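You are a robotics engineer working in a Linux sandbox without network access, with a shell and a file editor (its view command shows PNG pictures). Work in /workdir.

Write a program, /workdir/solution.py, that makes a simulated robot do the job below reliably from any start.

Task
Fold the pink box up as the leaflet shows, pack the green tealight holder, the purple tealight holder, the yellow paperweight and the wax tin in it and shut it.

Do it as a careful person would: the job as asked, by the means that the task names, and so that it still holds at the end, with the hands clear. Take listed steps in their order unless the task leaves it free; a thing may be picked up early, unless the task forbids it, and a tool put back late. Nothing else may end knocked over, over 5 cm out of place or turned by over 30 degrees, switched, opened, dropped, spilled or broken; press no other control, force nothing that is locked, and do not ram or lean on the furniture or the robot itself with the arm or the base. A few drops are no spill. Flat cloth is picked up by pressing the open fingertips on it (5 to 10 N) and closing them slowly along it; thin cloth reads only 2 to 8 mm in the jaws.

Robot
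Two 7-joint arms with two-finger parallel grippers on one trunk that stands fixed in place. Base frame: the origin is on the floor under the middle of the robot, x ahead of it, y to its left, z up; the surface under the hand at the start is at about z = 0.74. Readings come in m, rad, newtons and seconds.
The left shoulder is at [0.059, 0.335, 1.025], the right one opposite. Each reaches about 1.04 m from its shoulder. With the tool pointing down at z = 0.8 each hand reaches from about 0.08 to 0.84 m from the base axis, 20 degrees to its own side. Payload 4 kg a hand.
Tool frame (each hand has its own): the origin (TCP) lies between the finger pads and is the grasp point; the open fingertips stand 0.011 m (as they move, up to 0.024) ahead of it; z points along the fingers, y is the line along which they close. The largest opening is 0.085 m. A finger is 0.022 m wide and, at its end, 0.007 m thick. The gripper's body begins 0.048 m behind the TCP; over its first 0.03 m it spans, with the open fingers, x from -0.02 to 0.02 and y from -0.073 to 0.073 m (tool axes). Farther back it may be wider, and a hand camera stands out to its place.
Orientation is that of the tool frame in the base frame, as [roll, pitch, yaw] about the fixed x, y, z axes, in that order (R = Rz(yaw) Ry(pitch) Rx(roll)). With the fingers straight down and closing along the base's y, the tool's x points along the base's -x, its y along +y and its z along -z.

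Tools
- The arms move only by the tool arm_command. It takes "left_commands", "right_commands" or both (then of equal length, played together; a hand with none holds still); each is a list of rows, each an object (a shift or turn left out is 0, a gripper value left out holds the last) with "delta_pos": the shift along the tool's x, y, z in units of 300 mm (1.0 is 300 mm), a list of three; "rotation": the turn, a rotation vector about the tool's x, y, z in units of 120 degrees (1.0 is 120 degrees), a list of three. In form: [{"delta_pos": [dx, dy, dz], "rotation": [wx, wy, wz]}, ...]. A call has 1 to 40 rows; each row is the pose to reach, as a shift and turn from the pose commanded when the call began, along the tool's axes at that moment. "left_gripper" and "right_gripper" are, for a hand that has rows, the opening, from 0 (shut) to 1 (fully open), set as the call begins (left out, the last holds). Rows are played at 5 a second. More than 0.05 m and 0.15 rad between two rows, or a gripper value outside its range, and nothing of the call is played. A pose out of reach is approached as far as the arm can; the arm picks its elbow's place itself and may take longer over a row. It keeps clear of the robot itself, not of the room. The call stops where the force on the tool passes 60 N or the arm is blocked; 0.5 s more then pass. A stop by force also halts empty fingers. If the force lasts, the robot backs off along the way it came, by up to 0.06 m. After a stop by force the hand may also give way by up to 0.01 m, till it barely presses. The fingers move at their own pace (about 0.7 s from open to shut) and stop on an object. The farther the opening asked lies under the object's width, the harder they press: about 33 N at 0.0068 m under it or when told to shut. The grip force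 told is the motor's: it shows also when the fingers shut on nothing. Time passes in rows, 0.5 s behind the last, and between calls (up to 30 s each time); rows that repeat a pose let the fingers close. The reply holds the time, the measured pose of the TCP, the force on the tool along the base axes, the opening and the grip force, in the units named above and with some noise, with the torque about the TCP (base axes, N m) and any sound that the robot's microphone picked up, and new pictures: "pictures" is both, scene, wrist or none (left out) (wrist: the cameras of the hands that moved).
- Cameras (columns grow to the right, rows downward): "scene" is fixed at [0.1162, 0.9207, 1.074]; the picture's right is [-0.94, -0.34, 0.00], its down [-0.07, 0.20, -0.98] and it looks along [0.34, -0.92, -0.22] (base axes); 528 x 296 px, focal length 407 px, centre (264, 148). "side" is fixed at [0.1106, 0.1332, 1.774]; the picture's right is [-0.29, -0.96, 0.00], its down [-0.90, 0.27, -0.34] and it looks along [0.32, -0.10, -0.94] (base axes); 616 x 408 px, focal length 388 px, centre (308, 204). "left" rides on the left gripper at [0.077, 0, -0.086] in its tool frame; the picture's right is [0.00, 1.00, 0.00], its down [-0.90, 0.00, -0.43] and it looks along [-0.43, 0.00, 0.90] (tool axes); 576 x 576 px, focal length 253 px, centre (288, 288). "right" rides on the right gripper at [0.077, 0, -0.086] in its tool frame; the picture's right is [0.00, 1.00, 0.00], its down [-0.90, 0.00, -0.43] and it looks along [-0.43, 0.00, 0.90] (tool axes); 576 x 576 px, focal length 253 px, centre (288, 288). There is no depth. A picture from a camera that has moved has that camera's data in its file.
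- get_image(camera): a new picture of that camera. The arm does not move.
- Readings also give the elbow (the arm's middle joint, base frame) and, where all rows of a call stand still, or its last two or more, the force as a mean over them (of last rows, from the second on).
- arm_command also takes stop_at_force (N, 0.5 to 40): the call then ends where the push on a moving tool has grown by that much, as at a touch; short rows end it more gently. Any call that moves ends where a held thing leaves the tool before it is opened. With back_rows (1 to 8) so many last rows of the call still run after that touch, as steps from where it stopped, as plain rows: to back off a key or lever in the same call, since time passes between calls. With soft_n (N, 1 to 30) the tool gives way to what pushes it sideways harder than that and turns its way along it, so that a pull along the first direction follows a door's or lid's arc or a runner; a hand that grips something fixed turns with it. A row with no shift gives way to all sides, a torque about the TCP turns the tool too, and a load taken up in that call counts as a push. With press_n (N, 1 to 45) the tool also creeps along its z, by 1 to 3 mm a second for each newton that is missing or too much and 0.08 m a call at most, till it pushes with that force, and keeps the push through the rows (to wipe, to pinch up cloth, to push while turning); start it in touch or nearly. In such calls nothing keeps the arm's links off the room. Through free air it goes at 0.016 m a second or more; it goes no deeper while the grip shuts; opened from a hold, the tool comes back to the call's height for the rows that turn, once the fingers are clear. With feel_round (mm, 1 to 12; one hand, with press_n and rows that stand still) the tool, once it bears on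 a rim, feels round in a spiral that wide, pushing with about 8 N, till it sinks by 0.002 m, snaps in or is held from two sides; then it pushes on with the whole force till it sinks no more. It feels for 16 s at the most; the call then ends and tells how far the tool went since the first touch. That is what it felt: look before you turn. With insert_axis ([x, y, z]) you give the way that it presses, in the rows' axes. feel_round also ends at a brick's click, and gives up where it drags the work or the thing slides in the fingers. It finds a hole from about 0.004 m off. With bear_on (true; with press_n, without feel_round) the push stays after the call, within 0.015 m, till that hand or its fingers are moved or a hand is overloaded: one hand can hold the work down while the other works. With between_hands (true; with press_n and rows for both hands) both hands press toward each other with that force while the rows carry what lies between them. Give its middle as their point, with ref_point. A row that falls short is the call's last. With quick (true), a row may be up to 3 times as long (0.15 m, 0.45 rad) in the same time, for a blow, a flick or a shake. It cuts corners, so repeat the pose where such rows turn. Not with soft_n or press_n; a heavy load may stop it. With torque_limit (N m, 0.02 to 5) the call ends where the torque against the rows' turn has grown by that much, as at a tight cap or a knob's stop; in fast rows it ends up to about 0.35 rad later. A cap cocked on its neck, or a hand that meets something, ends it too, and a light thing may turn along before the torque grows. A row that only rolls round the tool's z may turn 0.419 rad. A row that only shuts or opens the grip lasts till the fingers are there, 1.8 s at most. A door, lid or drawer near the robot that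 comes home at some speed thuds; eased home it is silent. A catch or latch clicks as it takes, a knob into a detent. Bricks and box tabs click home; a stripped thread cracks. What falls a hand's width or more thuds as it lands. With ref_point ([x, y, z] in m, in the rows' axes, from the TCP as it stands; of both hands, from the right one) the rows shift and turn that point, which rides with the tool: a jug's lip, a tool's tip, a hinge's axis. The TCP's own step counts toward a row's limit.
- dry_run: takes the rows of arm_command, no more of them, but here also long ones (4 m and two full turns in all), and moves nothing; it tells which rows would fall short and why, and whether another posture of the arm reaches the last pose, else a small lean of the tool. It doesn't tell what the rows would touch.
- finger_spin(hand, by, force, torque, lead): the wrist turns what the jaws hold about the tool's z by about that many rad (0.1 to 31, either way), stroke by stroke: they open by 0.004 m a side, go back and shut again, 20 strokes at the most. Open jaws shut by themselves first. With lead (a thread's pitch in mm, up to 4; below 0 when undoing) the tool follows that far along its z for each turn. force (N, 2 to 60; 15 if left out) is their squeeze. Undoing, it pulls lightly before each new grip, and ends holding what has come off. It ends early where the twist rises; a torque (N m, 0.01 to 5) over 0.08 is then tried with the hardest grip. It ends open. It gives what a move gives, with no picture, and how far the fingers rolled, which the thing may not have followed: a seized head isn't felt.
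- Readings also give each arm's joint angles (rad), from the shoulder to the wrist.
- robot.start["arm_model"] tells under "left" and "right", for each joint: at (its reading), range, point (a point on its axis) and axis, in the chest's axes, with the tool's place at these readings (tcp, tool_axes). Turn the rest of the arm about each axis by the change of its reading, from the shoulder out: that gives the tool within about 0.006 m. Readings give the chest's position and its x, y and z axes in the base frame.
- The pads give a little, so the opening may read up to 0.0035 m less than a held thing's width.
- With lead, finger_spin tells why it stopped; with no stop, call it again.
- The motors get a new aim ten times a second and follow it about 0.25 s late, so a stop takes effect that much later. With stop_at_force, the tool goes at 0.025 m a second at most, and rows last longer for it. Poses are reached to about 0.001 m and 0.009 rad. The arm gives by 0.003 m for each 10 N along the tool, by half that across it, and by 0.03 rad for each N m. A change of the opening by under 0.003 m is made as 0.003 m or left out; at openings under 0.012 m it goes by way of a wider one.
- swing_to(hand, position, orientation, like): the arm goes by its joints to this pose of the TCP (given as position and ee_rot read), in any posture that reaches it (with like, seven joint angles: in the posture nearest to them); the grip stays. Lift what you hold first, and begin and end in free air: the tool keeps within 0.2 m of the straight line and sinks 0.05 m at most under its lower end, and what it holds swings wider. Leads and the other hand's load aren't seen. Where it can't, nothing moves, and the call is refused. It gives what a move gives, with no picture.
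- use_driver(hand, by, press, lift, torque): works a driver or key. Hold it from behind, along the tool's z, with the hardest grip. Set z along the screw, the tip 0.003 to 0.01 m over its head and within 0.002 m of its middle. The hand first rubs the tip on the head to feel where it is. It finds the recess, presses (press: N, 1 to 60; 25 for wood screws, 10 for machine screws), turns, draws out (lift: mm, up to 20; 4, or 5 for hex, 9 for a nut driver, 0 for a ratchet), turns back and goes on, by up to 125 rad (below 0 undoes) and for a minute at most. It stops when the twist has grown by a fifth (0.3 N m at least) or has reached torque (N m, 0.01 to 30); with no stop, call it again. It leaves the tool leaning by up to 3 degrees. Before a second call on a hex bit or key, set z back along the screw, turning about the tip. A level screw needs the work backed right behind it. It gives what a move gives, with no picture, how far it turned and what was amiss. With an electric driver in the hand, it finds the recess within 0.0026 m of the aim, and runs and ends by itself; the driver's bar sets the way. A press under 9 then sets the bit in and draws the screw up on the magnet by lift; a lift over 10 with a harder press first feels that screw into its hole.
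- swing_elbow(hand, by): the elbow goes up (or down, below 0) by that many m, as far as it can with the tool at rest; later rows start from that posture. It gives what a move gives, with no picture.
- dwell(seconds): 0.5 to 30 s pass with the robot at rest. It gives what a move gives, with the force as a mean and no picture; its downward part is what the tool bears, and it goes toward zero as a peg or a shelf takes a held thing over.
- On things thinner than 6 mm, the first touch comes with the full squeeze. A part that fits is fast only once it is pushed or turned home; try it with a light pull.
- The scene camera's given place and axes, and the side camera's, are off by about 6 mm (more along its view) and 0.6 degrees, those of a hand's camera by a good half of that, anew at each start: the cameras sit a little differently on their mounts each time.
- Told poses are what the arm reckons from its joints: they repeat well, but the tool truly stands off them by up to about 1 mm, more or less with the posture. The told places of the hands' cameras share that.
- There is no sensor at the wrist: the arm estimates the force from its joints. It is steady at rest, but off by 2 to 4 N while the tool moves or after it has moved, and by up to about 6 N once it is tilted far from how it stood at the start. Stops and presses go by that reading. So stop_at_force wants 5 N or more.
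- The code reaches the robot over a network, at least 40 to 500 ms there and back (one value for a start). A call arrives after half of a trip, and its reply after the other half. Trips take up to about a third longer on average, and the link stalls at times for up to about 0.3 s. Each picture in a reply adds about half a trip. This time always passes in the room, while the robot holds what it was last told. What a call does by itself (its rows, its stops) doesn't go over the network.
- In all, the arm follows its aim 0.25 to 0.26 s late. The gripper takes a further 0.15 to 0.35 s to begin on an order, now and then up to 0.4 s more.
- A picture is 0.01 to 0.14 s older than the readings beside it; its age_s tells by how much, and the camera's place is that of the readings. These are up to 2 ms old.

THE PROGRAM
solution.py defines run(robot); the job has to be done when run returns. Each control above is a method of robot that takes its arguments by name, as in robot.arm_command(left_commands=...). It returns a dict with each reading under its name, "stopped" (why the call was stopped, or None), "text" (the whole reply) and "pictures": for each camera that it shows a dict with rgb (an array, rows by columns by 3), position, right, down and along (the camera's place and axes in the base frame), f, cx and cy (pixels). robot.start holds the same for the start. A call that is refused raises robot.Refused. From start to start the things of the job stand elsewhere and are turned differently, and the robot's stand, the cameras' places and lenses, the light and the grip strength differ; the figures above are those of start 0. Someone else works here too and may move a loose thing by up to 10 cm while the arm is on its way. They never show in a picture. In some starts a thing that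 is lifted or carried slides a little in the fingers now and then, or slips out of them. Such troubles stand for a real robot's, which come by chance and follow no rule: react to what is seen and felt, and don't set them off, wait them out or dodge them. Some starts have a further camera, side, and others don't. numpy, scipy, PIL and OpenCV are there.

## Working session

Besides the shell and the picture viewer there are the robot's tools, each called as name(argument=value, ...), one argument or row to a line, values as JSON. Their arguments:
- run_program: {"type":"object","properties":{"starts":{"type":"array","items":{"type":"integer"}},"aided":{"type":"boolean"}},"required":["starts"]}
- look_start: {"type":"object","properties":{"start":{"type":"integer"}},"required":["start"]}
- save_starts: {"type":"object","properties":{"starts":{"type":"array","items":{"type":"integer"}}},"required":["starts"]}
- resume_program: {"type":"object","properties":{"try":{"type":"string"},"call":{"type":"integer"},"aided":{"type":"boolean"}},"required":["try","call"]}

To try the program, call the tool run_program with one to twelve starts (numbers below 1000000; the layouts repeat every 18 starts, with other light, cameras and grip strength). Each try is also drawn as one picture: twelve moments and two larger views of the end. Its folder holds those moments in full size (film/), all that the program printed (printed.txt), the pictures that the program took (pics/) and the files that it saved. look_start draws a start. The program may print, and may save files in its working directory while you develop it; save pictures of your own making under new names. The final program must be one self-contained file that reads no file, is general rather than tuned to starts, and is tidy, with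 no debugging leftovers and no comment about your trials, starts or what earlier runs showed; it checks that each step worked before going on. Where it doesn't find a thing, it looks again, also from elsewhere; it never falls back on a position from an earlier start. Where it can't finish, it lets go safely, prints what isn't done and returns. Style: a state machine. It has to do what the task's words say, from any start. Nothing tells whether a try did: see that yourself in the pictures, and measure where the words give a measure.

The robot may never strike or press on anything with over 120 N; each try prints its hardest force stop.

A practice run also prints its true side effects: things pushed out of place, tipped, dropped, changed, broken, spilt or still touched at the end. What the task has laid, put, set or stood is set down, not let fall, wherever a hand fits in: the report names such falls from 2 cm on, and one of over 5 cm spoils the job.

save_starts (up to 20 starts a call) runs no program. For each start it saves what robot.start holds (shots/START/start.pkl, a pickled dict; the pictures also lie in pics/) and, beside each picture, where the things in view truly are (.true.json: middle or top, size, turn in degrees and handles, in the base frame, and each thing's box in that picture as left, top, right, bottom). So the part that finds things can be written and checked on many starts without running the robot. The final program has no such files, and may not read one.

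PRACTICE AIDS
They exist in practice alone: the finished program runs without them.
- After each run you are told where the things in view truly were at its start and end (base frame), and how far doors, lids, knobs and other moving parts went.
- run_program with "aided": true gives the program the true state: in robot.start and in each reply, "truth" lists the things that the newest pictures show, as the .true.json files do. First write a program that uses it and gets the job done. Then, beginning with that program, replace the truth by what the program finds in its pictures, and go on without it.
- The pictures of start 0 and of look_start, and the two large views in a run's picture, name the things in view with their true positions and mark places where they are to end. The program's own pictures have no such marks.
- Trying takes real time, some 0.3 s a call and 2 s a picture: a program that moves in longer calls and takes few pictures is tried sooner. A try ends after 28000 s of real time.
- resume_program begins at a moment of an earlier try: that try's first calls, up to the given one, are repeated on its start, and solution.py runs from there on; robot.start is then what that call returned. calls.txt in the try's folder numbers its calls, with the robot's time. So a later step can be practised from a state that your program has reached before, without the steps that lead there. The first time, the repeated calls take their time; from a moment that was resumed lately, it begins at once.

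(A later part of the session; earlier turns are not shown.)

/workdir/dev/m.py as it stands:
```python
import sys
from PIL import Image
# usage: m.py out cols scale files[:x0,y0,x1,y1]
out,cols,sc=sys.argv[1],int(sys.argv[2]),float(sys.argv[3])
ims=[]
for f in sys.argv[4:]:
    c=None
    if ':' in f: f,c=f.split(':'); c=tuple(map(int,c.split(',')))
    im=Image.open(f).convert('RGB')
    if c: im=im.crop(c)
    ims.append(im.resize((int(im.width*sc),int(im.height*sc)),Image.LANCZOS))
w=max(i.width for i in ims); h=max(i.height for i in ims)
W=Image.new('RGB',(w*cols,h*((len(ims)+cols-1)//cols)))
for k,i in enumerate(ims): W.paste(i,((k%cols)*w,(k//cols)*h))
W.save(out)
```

run_program(
  starts=[63,64,65,66,67,68],
)

```text
start 63: the program ran to its end; ended at 928 s after 431 calls; force stops 0; side effects: none; picture: runs/073_start63/film.png
truly, at the start (base frame, m): pink box middle [0.483, 0.058, 0.741], turned -77.0 degrees; green tealight holder middle [0.397, 0.323, 0.751], turned -176.0 degrees; pink box inside top [0.485, 0.058, 0.743], turned -77.0 degrees; purple tealight holder middle [0.321, -0.124, 0.751], turned -72.0 degrees; yellow paperweight middle [0.443, -0.169, 0.749], turned -160.0 degrees; wax tin middle [0.4, 0.241, 0.749], turned 48.0 degrees; pink box left back ear middle [0.551, 0.188, 0.741], turned to 0.0 degrees (shut 90.0, open 0.0); pink box left lid wing middle [0.645, 0.199, 0.741], turned to 0.0 degrees (shut 90.0, open 0.0); pink box left side middle [0.458, 0.166, 0.741], turned to 0.0 degrees (shut 90.0, open 0.0); pink box right side middle [0.509, -0.051, 0.741], turned to 0.0 degrees (shut 90.0, open 0.0); pink box back wall middle [0.577, 0.08, 0.741], turned to -0.0 degrees (shut 90.0, open 0.0);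 pink box lid middle [0.666, 0.101, 0.741], turned to -0.0 degrees (shut 90.0, open 0.0); pink box right front ear middle [0.414, -0.073, 0.741], turned to -0.0 degrees (shut 90.0, open 0.0); pink box right back ear middle [0.602, -0.028, 0.741], turned to 0.0 degrees (shut 90.0, open 0.0); pink box left front ear middle [0.363, 0.143, 0.741], turned to -0.0 degrees (shut 90.0, open 0.0); pink box lid flap middle [0.75, 0.121, 0.741], turned to 0.0 degrees (shut 90.0, open 0.0)
truly, at the end (base frame, m): pink box middle [0.411, 0.044, 0.741], turned -74.0 degrees; green tealight holder middle [0.447, 0.019, 0.754], turned 170.0 degrees; pink box inside top [0.413, 0.045, 0.743], turned -74.0 degrees; purple tealight holder middle [0.396, 0.004, 0.754], turned -71.0 degrees; yellow paperweight middle [0.379, 0.07, 0.752], turned -164.0 degrees; wax tin middle [0.434, 0.088, 0.752], turned 49.0 degrees; pink box left lid wing middle [0.39, 0.124, 0.771], turned to 89.7 degrees (shut 90.0, open 0.0); pink box left side middle [0.387, 0.128, 0.766], turned to 89.2 degrees (shut 90.0, open 0.0); pink box right lid wing middle [0.435, -0.034, 0.771], turned to 88.6 degrees (shut 90.0, open 0.0); pink box right side middle [0.435, -0.039, 0.766], turned to 89.2 degrees (shut 90.0, open 0.0); pink box left back ear middle [0.46, 0.12, 0.766], turned to 89.8 degrees (shut 90.0, open 0.0); pink box right front ear middle [0.361, -0.03, 0.766], turned to 89.6 degrees (shut 90.0, open 0.0); folded teal t-shirt middle [0.446, -0.445, 0.771], turned -89.0 degrees; folded teal t-shirt middle [0.449, -0.441, 0.75], turned -91.0 degrees; pink box right back ear middle [0.493, 0.006, 0.766], turned to 89.8 degrees (shut 90.0, open 0.0); pink box wall top middle [0.345, 0.026, 0.791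], turned to 85.9 degrees (shut 90.0, open 0.0)
truly, parts that move: pink box left back ear turns from 90 (shut) to 0 (open) degrees: 0 at the start, -2.9 to 162.6 on the way, 89.8 at the end; pink box left lid wing turns from 90 (shut) to 0 (open) degrees: 0 at the start, 0 to 172 on the way, 89.7 at the end; pink box left side turns from 90 (shut) to 0 (open) degrees: 0 at the start, 0 to 136.1 on the way, 89.2 at the end; pink box right side turns from 90 (shut) to 0 (open) degrees: 0 at the start, 0 to 134.9 on the way, 89.2 at the end; pink box back wall turns from 90 (shut) to 0 (open) degrees: -0 at the start, -1.2 to 90.5 on the way, 90.3 at the end; pink box lid turns from 90 (shut) to 0 (open) degrees: -0 at the start, -0.3 to 90.4 on the way, 90.4 at the end; pink box right front ear turns from 90 (shut) to 0 (open) degrees: -0 at the start, -1.3 to 162 on the way, 89.6 at the end; pink box right back ear turns from 90 (shut) to 0 (open) degrees: 0 at the start, -1.3 to 162.5 on the way, 89.8 at the end
The box is folded, packed and shut.

start 64: the program ran to its end; ended at 935 s after 434 calls; force stops 0; side effects: none; picture: runs/073_start64/film.png
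truly, at the start (base frame, m): pink box middle [0.507, 0.036, 0.741], turned -84.0 degrees; green tealight holder middle [0.431, 0.244, 0.751], turned 161.0 degrees; pink box inside top [0.509, 0.036, 0.743], turned -84.0 degrees; purple tealight holder middle [0.62, -0.221, 0.751], turned -137.0 degrees; yellow paperweight middle [0.516, -0.297, 0.749], turned -167.0 degrees; wax tin middle [0.579, 0.263, 0.749], turned 124.0 degrees; pink box left side middle [0.495, 0.147, 0.741], turned to 0.0 degrees (shut 90.0, open 0.0); pink box left back ear middle [0.59, 0.157, 0.741], turned to 0.0 degrees (shut 90.0, open 0.0); pink box left front ear middle [0.398, 0.136, 0.741], turned to -0.0 degrees (shut 90.0, open 0.0); pink box right front ear middle [0.423, -0.085, 0.741], turned to -0.0 degrees (shut 90.0, open 0.0); pink box right side middle [0.52, -0.074, 0.741], turned to 0.0 degrees (shut 90.0, open 0.0); pink box front wall middle [0.412, 0.025, 0.741], turned to -0.0 degrees (shut 90.0, open 0.0); pink box left lid wing middle [0.685, 0.157, 0.741], turned to 0.0 degrees (shut 90.0, open 0.0); pink box wall top middle [0.384, 0.022, 0.741], turned to -0.0 degrees (shut 90.0, open 0.0); pink box inner wall middle [0.357, 0.019, 0.741], turned to -0.0 degrees (shut 90.0, open 0.0); pink box back wall middle [0.603, 0.047, 0.741], turned to -0.0 degrees (shut 90.0, open 0.0)
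truly, at the end (base frame, m): pink box middle [0.408, 0.023, 0.741], turned -83.0 degrees; green tealight holder middle [0.439, -0.007, 0.754], turned 152.0 degrees; pink box inside top [0.41, 0.023, 0.743], turned -83.0 degrees; purple tealight holder middle [0.385, -0.014, 0.754], turned -116.0 degrees; yellow paperweight middle [0.38, 0.054, 0.752], turned -113.0 degrees; wax tin middle [0.432, 0.06, 0.752], turned 116.0 degrees; pink box left lid wing middle [0.4, 0.105, 0.77], turned to 89.5 degrees (shut 90.0, open 0.0); pink box left side middle [0.397, 0.109, 0.766], turned to 89.3 degrees (shut 90.0, open 0.0); pink box right side middle [0.419, -0.063, 0.766], turned to 89.3 degrees (shut 90.0, open 0.0); pink box right lid wing middle [0.42, -0.058, 0.77], turned to 89.3 degrees (shut 90.0, open 0.0); pink box left back ear middle [0.468, 0.091, 0.766], turned to 89.8 degrees (shut 90.0, open 0.0); pink box right front ear middle [0.347, -0.042, 0.766], turned to 89.6 degrees (shut 90.0, open 0.0); pink box right back ear middle [0.483, -0.027, 0.766], turned to 89.7 degrees (shut 90.0, open 0.0); pink box left front ear middle [0.333, 0.072, 0.766], turned to 89.6 degrees (shut 90.0, open 0.0); pink box lid middle [0.413, 0.024, 0.789], turned to 91.2 degrees (shut 90.0, open 0.0); pink box wall top middle [0.34, 0.015, 0.791], turned to 87.5 degrees (shut 90.0, open 0.0)
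truly, parts that move: pink box left side turns from 90 (shut) to 0 (open) degrees: 0 at the start, 0 to 136 on the way, 89.3 at the end; pink box left back ear turns from 90 (shut) to 0 (open) degrees: 0 at the start, -2.7 to 161.9 on the way, 89.8 at the end; pink box left front ear turns from 90 (shut) to 0 (open) degrees: -0 at the start, -2.7 to 160 on the way, 89.6 at the end; pink box right front ear turns from 90 (shut) to 0 (open) degrees: -0 at the start, -1.7 to 160.6 on the way, 89.6 at the end; pink box right side turns from 90 (shut) to 0 (open) degrees: 0 at the start, 0 to 135.4 on the way, 89.3 at the end; pink box front wall turns from 90 (shut) to 0 (open) degrees: -0 at the start, -0.1 to 90.6 on the way, 89.4 at the end; pink box left lid wing turns from 90 (shut) to 0 (open) degrees: 0 at the start, 0 to 170.8 on the way, 89.5 at the end; pink box wall top turns from 90 (shut) to 0 (open) degrees: -0 at the start, -0 to 90.1 on the way, 87.5 at the end
The box is folded, packed and shut.

start 65: the program ran to its end; ended at 962 s after 424 calls; force stops 0; side effects: none; picture: runs/073_start65/film.png
truly, at the start (base frame, m): pink box middle [0.493, -0.002, 0.741], turned -71.0 degrees; green tealight holder middle [0.379, 0.303, 0.751], turned 111.0 degrees; pink box inside top [0.494, -0.002, 0.743], turned -71.0 degrees; purple tealight holder middle [0.698, -0.126, 0.751], turned -175.0 degrees; yellow paperweight middle [0.651, -0.269, 0.749], turned -55.0 degrees; wax tin middle [0.512, 0.288, 0.749], turned -155.0 degrees; pink box left back ear middle [0.548, 0.134, 0.741], turned to 0.0 degrees (shut 90.0, open 0.0); pink box left side middle [0.457, 0.103, 0.741], turned to 0.0 degrees (shut 90.0, open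 0.0); pink box left lid wing middle [0.64, 0.154, 0.741], turned to 0.0 degrees (shut 90.0, open 0.0); pink box right side middle [0.528, -0.107, 0.741], turned to 0.0 degrees (shut 90.0, open 0.0); pink box right front ear middle [0.436, -0.139, 0.741], turned to -0.0 degrees (shut 90.0, open 0.0); pink box back wall middle [0.584, 0.029, 0.741], turned to -0.0 degrees (shut 90.0, open 0.0); pink box left front ear middle [0.365, 0.072, 0.741], turned to -0.0 degrees (shut 90.0, open 0.0); pink box right back ear middle [0.619, -0.077, 0.741], turned to 0.0 degrees (shut 90.0, open 0.0); pink box lid middle [0.67, 0.058, 0.741], turned to 0.0 degrees (shut 90.0, open 0.0); pink box front wall middle [0.401, -0.033, 0.741], turned to -0.0 degrees (shut 90.0, open 0.0)
truly, at the end (base frame, m): pink box middle [0.401, -0.027, 0.741], turned -72.0 degrees; green tealight holder middle [0.44, -0.051, 0.754], turned 115.0 degrees; pink box inside top [0.403, -0.026, 0.743], turned -72.0 degrees; purple tealight holder middle [0.387, -0.066, 0.754], turned -155.0 degrees; yellow paperweight middle [0.369, 0.001, 0.752], turned -42.0 degrees; wax tin middle [0.419, 0.015, 0.752], turned -153.0 degrees; folded teal t-shirt middle [0.446, -0.445, 0.771], turned -89.0 degrees; folded teal t-shirt middle [0.449, -0.441, 0.75], turned -91.0 degrees; pink box right side middle [0.428, -0.11, 0.766], turned to 89.3 degrees (shut 90.0, open 0.0); pink box right lid wing middle [0.428, -0.105, 0.771], turned to 89.0 degrees (shut 90.0, open 0.0); pink box left lid wing middle [0.378, 0.052, 0.771], turned to 89.6 degrees (shut 90.0, open 0.0); pink box left side middle [0.375, 0.056, 0.766], turned to 89.3 degrees (shut 90.0, open 0.0); pink box left back ear middle [0.448, 0.05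, 0.766], turned to 89.8 degrees (shut 90.0, open 0.0); pink box right front ear middle [0.354, -0.103, 0.766], turned to 89.6 degrees (shut 90.0, open 0.0); pink box right back ear middle [0.484, -0.063, 0.766], turned to 89.8 degrees (shut 90.0, open 0.0); pink box wall top middle [0.336, -0.048, 0.791], turned to 86.2 degrees (shut 90.0, open 0.0)
truly, parts that move: pink box left back ear turns from 90 (shut) to 0 (open) degrees: 0 at the start, -2.2 to 162.2 on the way, 89.8 at the end; pink box left side turns from 90 (shut) to 0 (open) degrees: 0 at the start, 0 to 135.8 on the way, 89.3 at the end; pink box left lid wing turns from 90 (shut) to 0 (open) degrees: 0 at the start, 0 to 172 on the way, 89.6 at the end; pink box right side turns from 90 (shut) to 0 (open) degrees: 0 at the start, 0 to 135.3 on the way, 89.3 at the end; pink box right front ear turns from 90 (shut) to 0 (open) degrees: -0 at the start, -1.7 to 159.5 on the way, 89.6 at the end; pink box back wall turns from 90 (shut) to 0 (open) degrees: -0 at the start, -1.1 to 90.5 on the way, 90.3 at the end; pink box left front ear turns from 90 (shut) to 0 (open) degrees: -0 at the start, -2.2 to 160.9 on the way, 89.6 at the end; pink box right back ear turns from 90 (shut) to 0 (open) degrees: 0 at the start, -1.6 to 161.7 on the way, 89.8 at the end
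The box is folded, packed and shut.

start 66: the program ran to its end; ended at 1159 s after 460 calls; force stops 0; side effects: none; picture: runs/073_start66/film.png
truly, at the start (base frame, m): pink box middle [0.565, -0.034, 0.741], turned -43.0 degrees; green tealight holder middle [0.388, 0.23, 0.751], turned -157.0 degrees; pink box inside top [0.566, -0.033, 0.743], turned -43.0 degrees; purple tealight holder middle [0.829, -0.171, 0.751], turned 38.0 degrees; yellow paperweight middle [0.651, -0.186, 0.749], turned -83.0 degrees; wax tin middle [0.445, 0.1, 0.749], turned -133.0 degrees; pink box inner wall middle [0.461, -0.145, 0.741], turned to -0.0 degrees (shut 90.0, open 0.0); pink box right front ear middle [0.579, -0.181, 0.741], turned to -0.0 degrees (shut 90.0, open 0.0); pink box wall top middle [0.48, -0.125, 0.741], turned to -0.0 degrees (shut 90.0, open 0.0); pink box front wall middle [0.499, -0.104, 0.741], turned to -0.0 degrees (shut 90.0, open 0.0); pink box right side middle [0.646, -0.11, 0.741], turned to 0.0 degrees (shut 90.0, open 0.0); pink box left front ear middle [0.417, -0.029, 0.741], turned to -0.0 degrees (shut 90.0, open 0.0); pink box left back ear middle [0.549, 0.112, 0.741], turned to 0.0 degrees (shut 90.0, open 0.0); pink box left lid wing middle [0.621, 0.174, 0.741], turned to 0.0 degrees (shut 90.0, open 0.0); pink box left side middle [0.483, 0.042, 0.741], turned to 0.0 degrees (shut 90.0, open 0.0); pink box lid middle [0.692, 0.103, 0.741], turned to -0.0 degrees (shut 90.0, open 0.0)
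truly, at the end (base frame, m): pink box middle [0.515, -0.094, 0.741], turned -40.0 degrees; green tealight holder middle [0.558, -0.096, 0.754], turned -141.0 degrees; pink box inside top [0.516, -0.093, 0.743], turned -40.0 degrees; purple tealight holder middle [0.522, -0.134, 0.754], turned 101.0 degrees; yellow paperweight middle [0.47, -0.09, 0.752], turned 169.0 degrees; wax tin middle [0.507, -0.049, 0.752], turned -114.0 degrees; pink box right front ear middle [0.514, -0.184, 0.766], turned to 89.6 degrees (shut 90.0, open 0.0); pink box left back ear middle [0.514, -0.004, 0.766], turned to 89.6 degrees (shut 90.0, open 0.0); pink box wall top middle [0.471, -0.146, 0.791], turned to 88.1 degrees (shut 90.0, open 0.0); pink box left lid wing middle [0.454, -0.039, 0.769], turned to 90.1 degrees (shut 90.0, open 0.0); pink box front wall middle [0.468, -0.149, 0.766], turned to 89.4 degrees (shut 90.0, open 0.0); pink box left side middle [0.449, -0.038, 0.766], turned to 89.4 degrees (shut 90.0, open 0.0); pink box inner wall middle [0.473, -0.143, 0.767], turned to 91.1 degrees (shut 90.0, open 0.0); pink box lid flap middle [0.475, -0.141, 0.766], turned to 88.1 degrees (shut 90.0, open 0.0); pink box back wall middle [0.561, -0.04, 0.766], turned to 90.0 degrees (shut 90.0, open 0.0); pink box right side middle [0.581, -0.151, 0.766], turned to 89.4 degrees (shut 90.0, open 0.0)
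truly, parts that move: pink box inner wall turns from 90 (shut) to 0 (open) degrees: -0 at the start, -0.7 to 132.6 on the way, 91.1 at the end; pink box right front ear turns from 90 (shut) to 0 (open) degrees: -0 at the start, -1.3 to 162.4 on the way, 89.6 at the end; pink box wall top turns from 90 (shut) to 0 (open) degrees: -0 at the start, -0.3 to 90.3 on the way, 88.1 at the end; pink box front wall turns from 90 (shut) to 0 (open) degrees: -0 at the start, -0.1 to 90.6 on the way, 89.4 at the end; pink box right side turns from 90 (shut) to 0 (open) degrees: 0 at the start, 0 to 134.9 on the way, 89.4 at the end; pink box left front ear turns from 90 (shut) to 0 (open) degrees: -0 at the start, -3.1 to 161.6 on the way, 89.6 at the end; pink box left back ear turns from 90 (shut) to 0 (open) degrees: 0 at the start, -3.1 to 163.7 on the way, 89.6 at the end; pink box left lid wing turns from 90 (shut) to 0 (open) degrees: 0 at the start, 0 to 172 on the way, 90.1 at the end
Could not pack the yellow paperweight: the yellow paperweight is not between the fingers.
The box is folded, packed and shut.

start 67: the program ran to its end; ended at 1030 s after 426 calls; force stops 0; side effects: none; picture: runs/073_start67/film.png
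truly, at the start (base frame, m): pink box middle [0.486, 0.018, 0.741], turned -104.0 degrees; green tealight holder middle [0.58, 0.227, 0.751], turned 88.0 degrees; pink box inside top [0.487, 0.017, 0.743], turned -104.0 degrees; purple tealight holder middle [0.454, -0.193, 0.751], turned 41.0 degrees; yellow paperweight middle [0.48, -0.286, 0.749], turned 71.0 degrees; wax tin middle [0.356, 0.224, 0.749], turned -65.0 degrees; pink box left side middle [0.513, 0.125, 0.741], turned to 0.0 degrees (shut 90.0, open 0.0); pink box right back ear middle [0.551, -0.113, 0.741], turned to 0.0 degrees (shut 90.0, open 0.0); pink box left front ear middle [0.418, 0.149, 0.741], turned to -0.0 degrees (shut 90.0, open 0.0); pink box right side middle [0.458, -0.09, 0.741], turned to 0.0 degrees (shut 90.0, open 0.0); pink box left back ear middle [0.606, 0.102, 0.741], turned to 0.0 degrees (shut 90.0, open 0.0); pink box right lid wing middle [0.645, -0.126, 0.741], turned to 0.0 degrees (shut 90.0, open 0.0); pink box right front ear middle [0.364, -0.066, 0.741], turned to -0.0 degrees (shut 90.0, open 0.0); pink box front wall middle [0.392, 0.041, 0.741], turned to -0.0 degrees (shut 90.0, open 0.0); pink box wall top middle [0.365, 0.048, 0.741], turned to -0.0 degrees (shut 90.0, open 0.0); folded teal t-shirt middle [0.446, -0.495, 0.771], turned -89.0 degrees
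truly, at the end (base frame, m): pink box middle [0.374, 0.044, 0.741], turned -104.0 degrees; green tealight holder middle [0.394, 0.004, 0.754], turned 74.0 degrees; pink box inside top [0.375, 0.043, 0.743], turned -104.0 degrees; purple tealight holder middle [0.34, 0.017, 0.754], turned 41.0 degrees; yellow paperweight middle [0.358, 0.081, 0.752], turned 46.0 degrees; wax tin middle [0.414, 0.071, 0.752], turned -64.0 degrees; pink box left side middle [0.395, 0.128, 0.766], turned to 89.4 degrees (shut 90.0, open 0.0); pink box left lid wing middle [0.397, 0.122, 0.77], turned to 90.1 degrees (shut 90.0, open 0.0); pink box right back ear middle [0.425, -0.03, 0.766], turned to 90.6 degrees (shut 90.0, open 0.0); pink box right lid wing middle [0.357, -0.037, 0.77], turned to 90.1 degrees (shut 90.0, open 0.0); pink box right side middle [0.352, -0.04, 0.766], turned to 89.4 degrees (shut 90.0, open 0.0); pink box left front ear middle [0.322, 0.116, 0.766], turned to 89.6 degrees (shut 90.0, open 0.0); pink box left back ear middle [0.455, 0.084, 0.766], turned to 89.5 degrees (shut 90.0, open 0.0); pink box back wall middle [0.444, 0.026, 0.766], turned to 88.8 degrees (shut 90.0, open 0.0); pink box lid middle [0.38, 0.042, 0.789], turned to 92.7 degrees (shut 90.0, open 0.0); pink box wall top middle [0.307, 0.061, 0.791], turned to 86.4 degrees (shut 90.0, open 0.0)
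truly, parts that move: pink box left side turns from 90 (shut) to 0 (open) degrees: 0 at the start, 0 to 135.2 on the way, 89.4 at the end; pink box right back ear turns from 90 (shut) to 0 (open) degrees: 0 at the start, -2.2 to 162.4 on the way, 90.6 at the end; pink box left front ear turns from 90 (shut) to 0 (open) degrees: -0 at the start, -1.4 to 160.2 on the way, 89.6 at the end; pink box right side turns from 90 (shut) to 0 (open) degrees: 0 at the start, 0 to 135.8 on the way, 89.4 at the end; pink box left back ear turns from 90 (shut) to 0 (open) degrees: 0 at the start, -1.4 to 161.8 on the way, 89.5 at the end; pink box right lid wing turns from 90 (shut) to 0 (open) degrees: 0 at the start, 0 to 170.6 on the way, 90.1 at the end; pink box right front ear turns from 90 (shut) to 0 (open) degrees: -0 at the start, -2.3 to 161.9 on the way, 89.6 at the end; pink box front wall turns from 90 (shut) to 0 (open) degrees: -0 at the start, -0.1 to 90.6 on the way, 89.4 at the end
The box is folded, packed and shut.

start 68: the program ran to its end; ended at 908 s after 423 calls; force stops 0; side effects: none; picture: runs/073_start68/film.png
truly, at the start (base frame, m): pink box middle [0.502, -0.031, 0.741], turned -60.0 degrees; green tealight holder middle [0.398, 0.167, 0.751], turned -14.0 degrees; pink box inside top [0.503, -0.03, 0.743], turned -60.0 degrees; purple tealight holder middle [0.297, -0.166, 0.751], turned 61.0 degrees; yellow paperweight middle [0.44, -0.296, 0.749], turned -14.0 degrees; wax tin middle [0.547, 0.277, 0.749], turned 170.0 degrees; pink box right front ear middle [0.473, -0.176, 0.741], turned to -0.0 degrees (shut 90.0, open 0.0); pink box right side middle [0.557, -0.127, 0.741], turned to 0.0 degrees (shut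 90.0, open 0.0); pink box front wall middle [0.418, -0.079, 0.741], turned to -0.0 degrees (shut 90.0, open 0.0); pink box wall top middle [0.394, -0.093, 0.741], turned to -0.0 degrees (shut 90.0, open 0.0); pink box inner wall middle [0.37, -0.106, 0.741], turned to -0.0 degrees (shut 90.0, open 0.0); pink box left back ear middle [0.53, 0.113, 0.741], turned to 0.0 degrees (shut 90.0, open 0.0); pink box right back ear middle [0.64, -0.079, 0.741], turned to 0.0 degrees (shut 90.0, open 0.0); pink box left lid wing middle [0.617, 0.151, 0.741], turned to 0.0 degrees (shut 90.0, open 0.0); pink box left side middle [0.446, 0.066, 0.741], turned to 0.0 degrees (shut 90.0, open 0.0); pink box back wall middle [0.585, 0.017, 0.741], turned to -0.0 degrees (shut 90.0, open 0.0)
truly, at the end (base frame, m): pink box middle [0.433, -0.072, 0.741], turned -60.0 degrees; green tealight holder middle [0.474, -0.087, 0.754], turned 1.0 degrees; pink box inside top [0.434, -0.071, 0.743], turned -60.0 degrees; purple tealight holder middle [0.426, -0.115, 0.754], turned 60.0 degrees; yellow paperweight middle [0.395, -0.054, 0.752], turned -30.0 degrees; wax tin middle [0.44, -0.027, 0.752], turned -175.0 degrees; folded teal t-shirt middle [0.446, -0.495, 0.771], turned -89.0 degrees; folded teal t-shirt middle [0.449, -0.49, 0.75], turned -91.0 degrees; pink box right front ear middle [0.402, -0.156, 0.766], turned to 89.6 degrees (shut 90.0, open 0.0); pink box left back ear middle [0.463, 0.013, 0.766], turned to 89.5 degrees (shut 90.0, open 0.0); pink box right side middle [0.476, -0.147, 0.766], turned to 89.5 degrees (shut 90.0, open 0.0); pink box left lid wing middle [0.396, 0.002, 0.77], turned to 88.7 degrees (shut 90.0, open 0.0); pink box right lid wing middle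 [0.477, -0.141, 0.77], turned to 89.2 degrees (shut 90.0, open 0.0); pink box left side middle [0.39, 0.004, 0.766], turned to 89.5 degrees (shut 90.0, open 0.0); pink box wall top middle [0.373, -0.106, 0.791], turned to 86.4 degrees (shut 90.0, open 0.0); pink box front wall middle [0.37, -0.107, 0.766], turned to 89.4 degrees (shut 90.0, open 0.0)
truly, parts that move: pink box right front ear turns from 90 (shut) to 0 (open) degrees: -0 at the start, -1.6 to 162.8 on the way, 89.6 at the end; pink box right side turns from 90 (shut) to 0 (open) degrees: 0 at the start, 0 to 135.2 on the way, 89.5 at the end; pink box front wall turns from 90 (shut) to 0 (open) degrees: -0 at the start, -0.1 to 90.6 on the way, 89.4 at the end; pink box wall top turns from 90 (shut) to 0 (open) degrees: -0 at the start, -0 to 89.2 on the way, 86.4 at the end; pink box inner wall turns from 90 (shut) to 0 (open) degrees: -0 at the start, -0 to 136.7 on the way, 92.7 at the end; pink box left back ear turns from 90 (shut) to 0 (open) degrees: 0 at the start, -2.7 to 164.5 on the way, 89.5 at the end; pink box right back ear turns from 90 (shut) to 0 (open) degrees: 0 at the start, -1.6 to 162.1 on the way, 89.4 at the end; pink box left lid wing turns from 90 (shut) to 0 (open) degrees: 0 at the start, 0 to 170.6 on the way, 88.7 at the end
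The box is folded, packed and shut.
```

```bash
cd /workdir && ls runs/073_start66/film | tr '\n' ' '; grep -n -i "left the tool\|thud" runs/073_start6*/calls.txt | cut -c1-250 | head; tail -130 runs/073_start66/calls.txt | head -70 | cut -c1-140; ls runs/073_start66/pics | grep png | tail -30 | tr '\n' ' '
```

```text
00_0s.png 01_45s.png 02_84s.png 03_136s.png 04_199s.png 05_274s.png 06_392s.png 07_547s.png 08_751s.png 09_879s.png 10_1030s.png 11_1159s.png 331 845.4 s arm_command
332 847.3 s arm_command
333 848.8 s arm_command
334 849.9 s arm_command
335 852.0 s arm_command
336 853.5 s arm_command
337 853.9 s get_image
338 855.2 s arm_command
339 857.7 s arm_command
340 864.2 s swing_to
341 867.9 s arm_command
342 868.3 s get_image
343 871.3 s arm_command
344 871.6 s get_image
345 873.7 s arm_command
346 876.4 s arm_command
347 879.2 s arm_command
348 882.0 s arm_command
349 884.6 s arm_command
350 885.0 s get_image
351 887.3 s arm_command
352 889.2 s arm_command
353 890.7 s arm_command
354 891.8 s arm_command
355 893.9 s arm_command
356 895.4 s arm_command
357 895.7 s get_image
358 897.1 s arm_command
359 900.4 s arm_command
360 906.1 s swing_to
361 909.2 s arm_command
362 909.6 s get_image
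363 912.5 s arm_command
364 912.9 s get_image
365 915.0 s arm_command
366 917.7 s arm_command
367 920.3 s arm_command
368 922.6 s arm_command
369 924.4 s arm_command
370 925.5 s arm_command
371 927.6 s arm_command
372 928.7 s arm_command
373 930.0 s arm_command
374 932.4 s arm_command
375 935.3 s arm_command
376 947.2 s swing_to
377 956.8 s swing_to
378 959.1 s arm_command
379 959.5 s get_image
380 960.1 s get_image
381 965.7 s swing_to
382 971.1 s swing_to
383 972.6 s arm_command
384 973.0 s get_image
385 973.6 s get_image
386 976.3 s arm_command
387 978.6 s arm_command
388 986.6 s swing_to
389 989.9 s arm_command
390 990.3 s get_image
391 993.3 s arm_command
392 993.7 s get_image
393 995.7 s arm_command
394 998.4 s arm_command
395 1000.3 s arm_command
396 1003.4 s arm_command
397 1006.5 s arm_command
398 1006.9 s get_image
399 1009.0 s arm_command
400 1010.9 s arm_command
340_left.png 352_left.png 358_left.png 366_left.png 371_left.png 373_left.png 380_left.png 387_left.png 392_right.png 394_right.png 401_right.png 408_right.png 413_right.png 415_right.png 431_left.png 432_right.png 436_left.png 437_right.png 443_right.png 445_right.png 451_right.png 458_right.png 464_left.png 466_left.png 472_left.png 479_left.png 483_left.png 491_right.png 501_right.png 514_right.png 
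```

View /workdir/runs/073_start66/film.png

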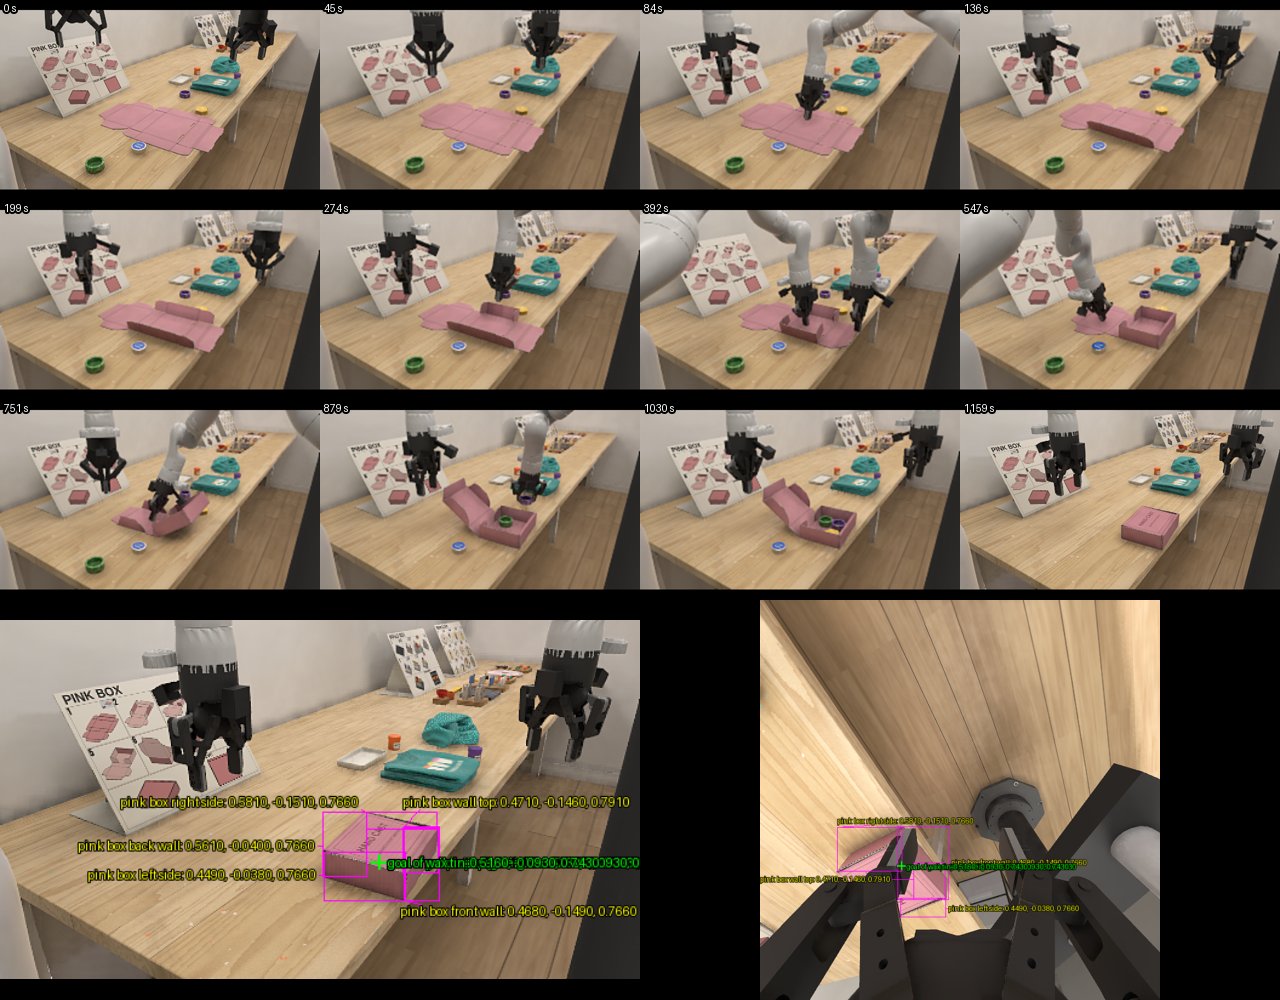

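```bash
cd /workdir && P=runs/073_start66/pics; python3 dev/m.py dev/a.png 3 0.8 $P/415_right.png $P/432_right.png $P/437_right.png $P/443_right.png $P/445_right.png $P/458_right.png; python3 dev/m.py dev/b.png 3 1.0 runs/073_start6*/film/11_*.png
```

```text
(no output)
```

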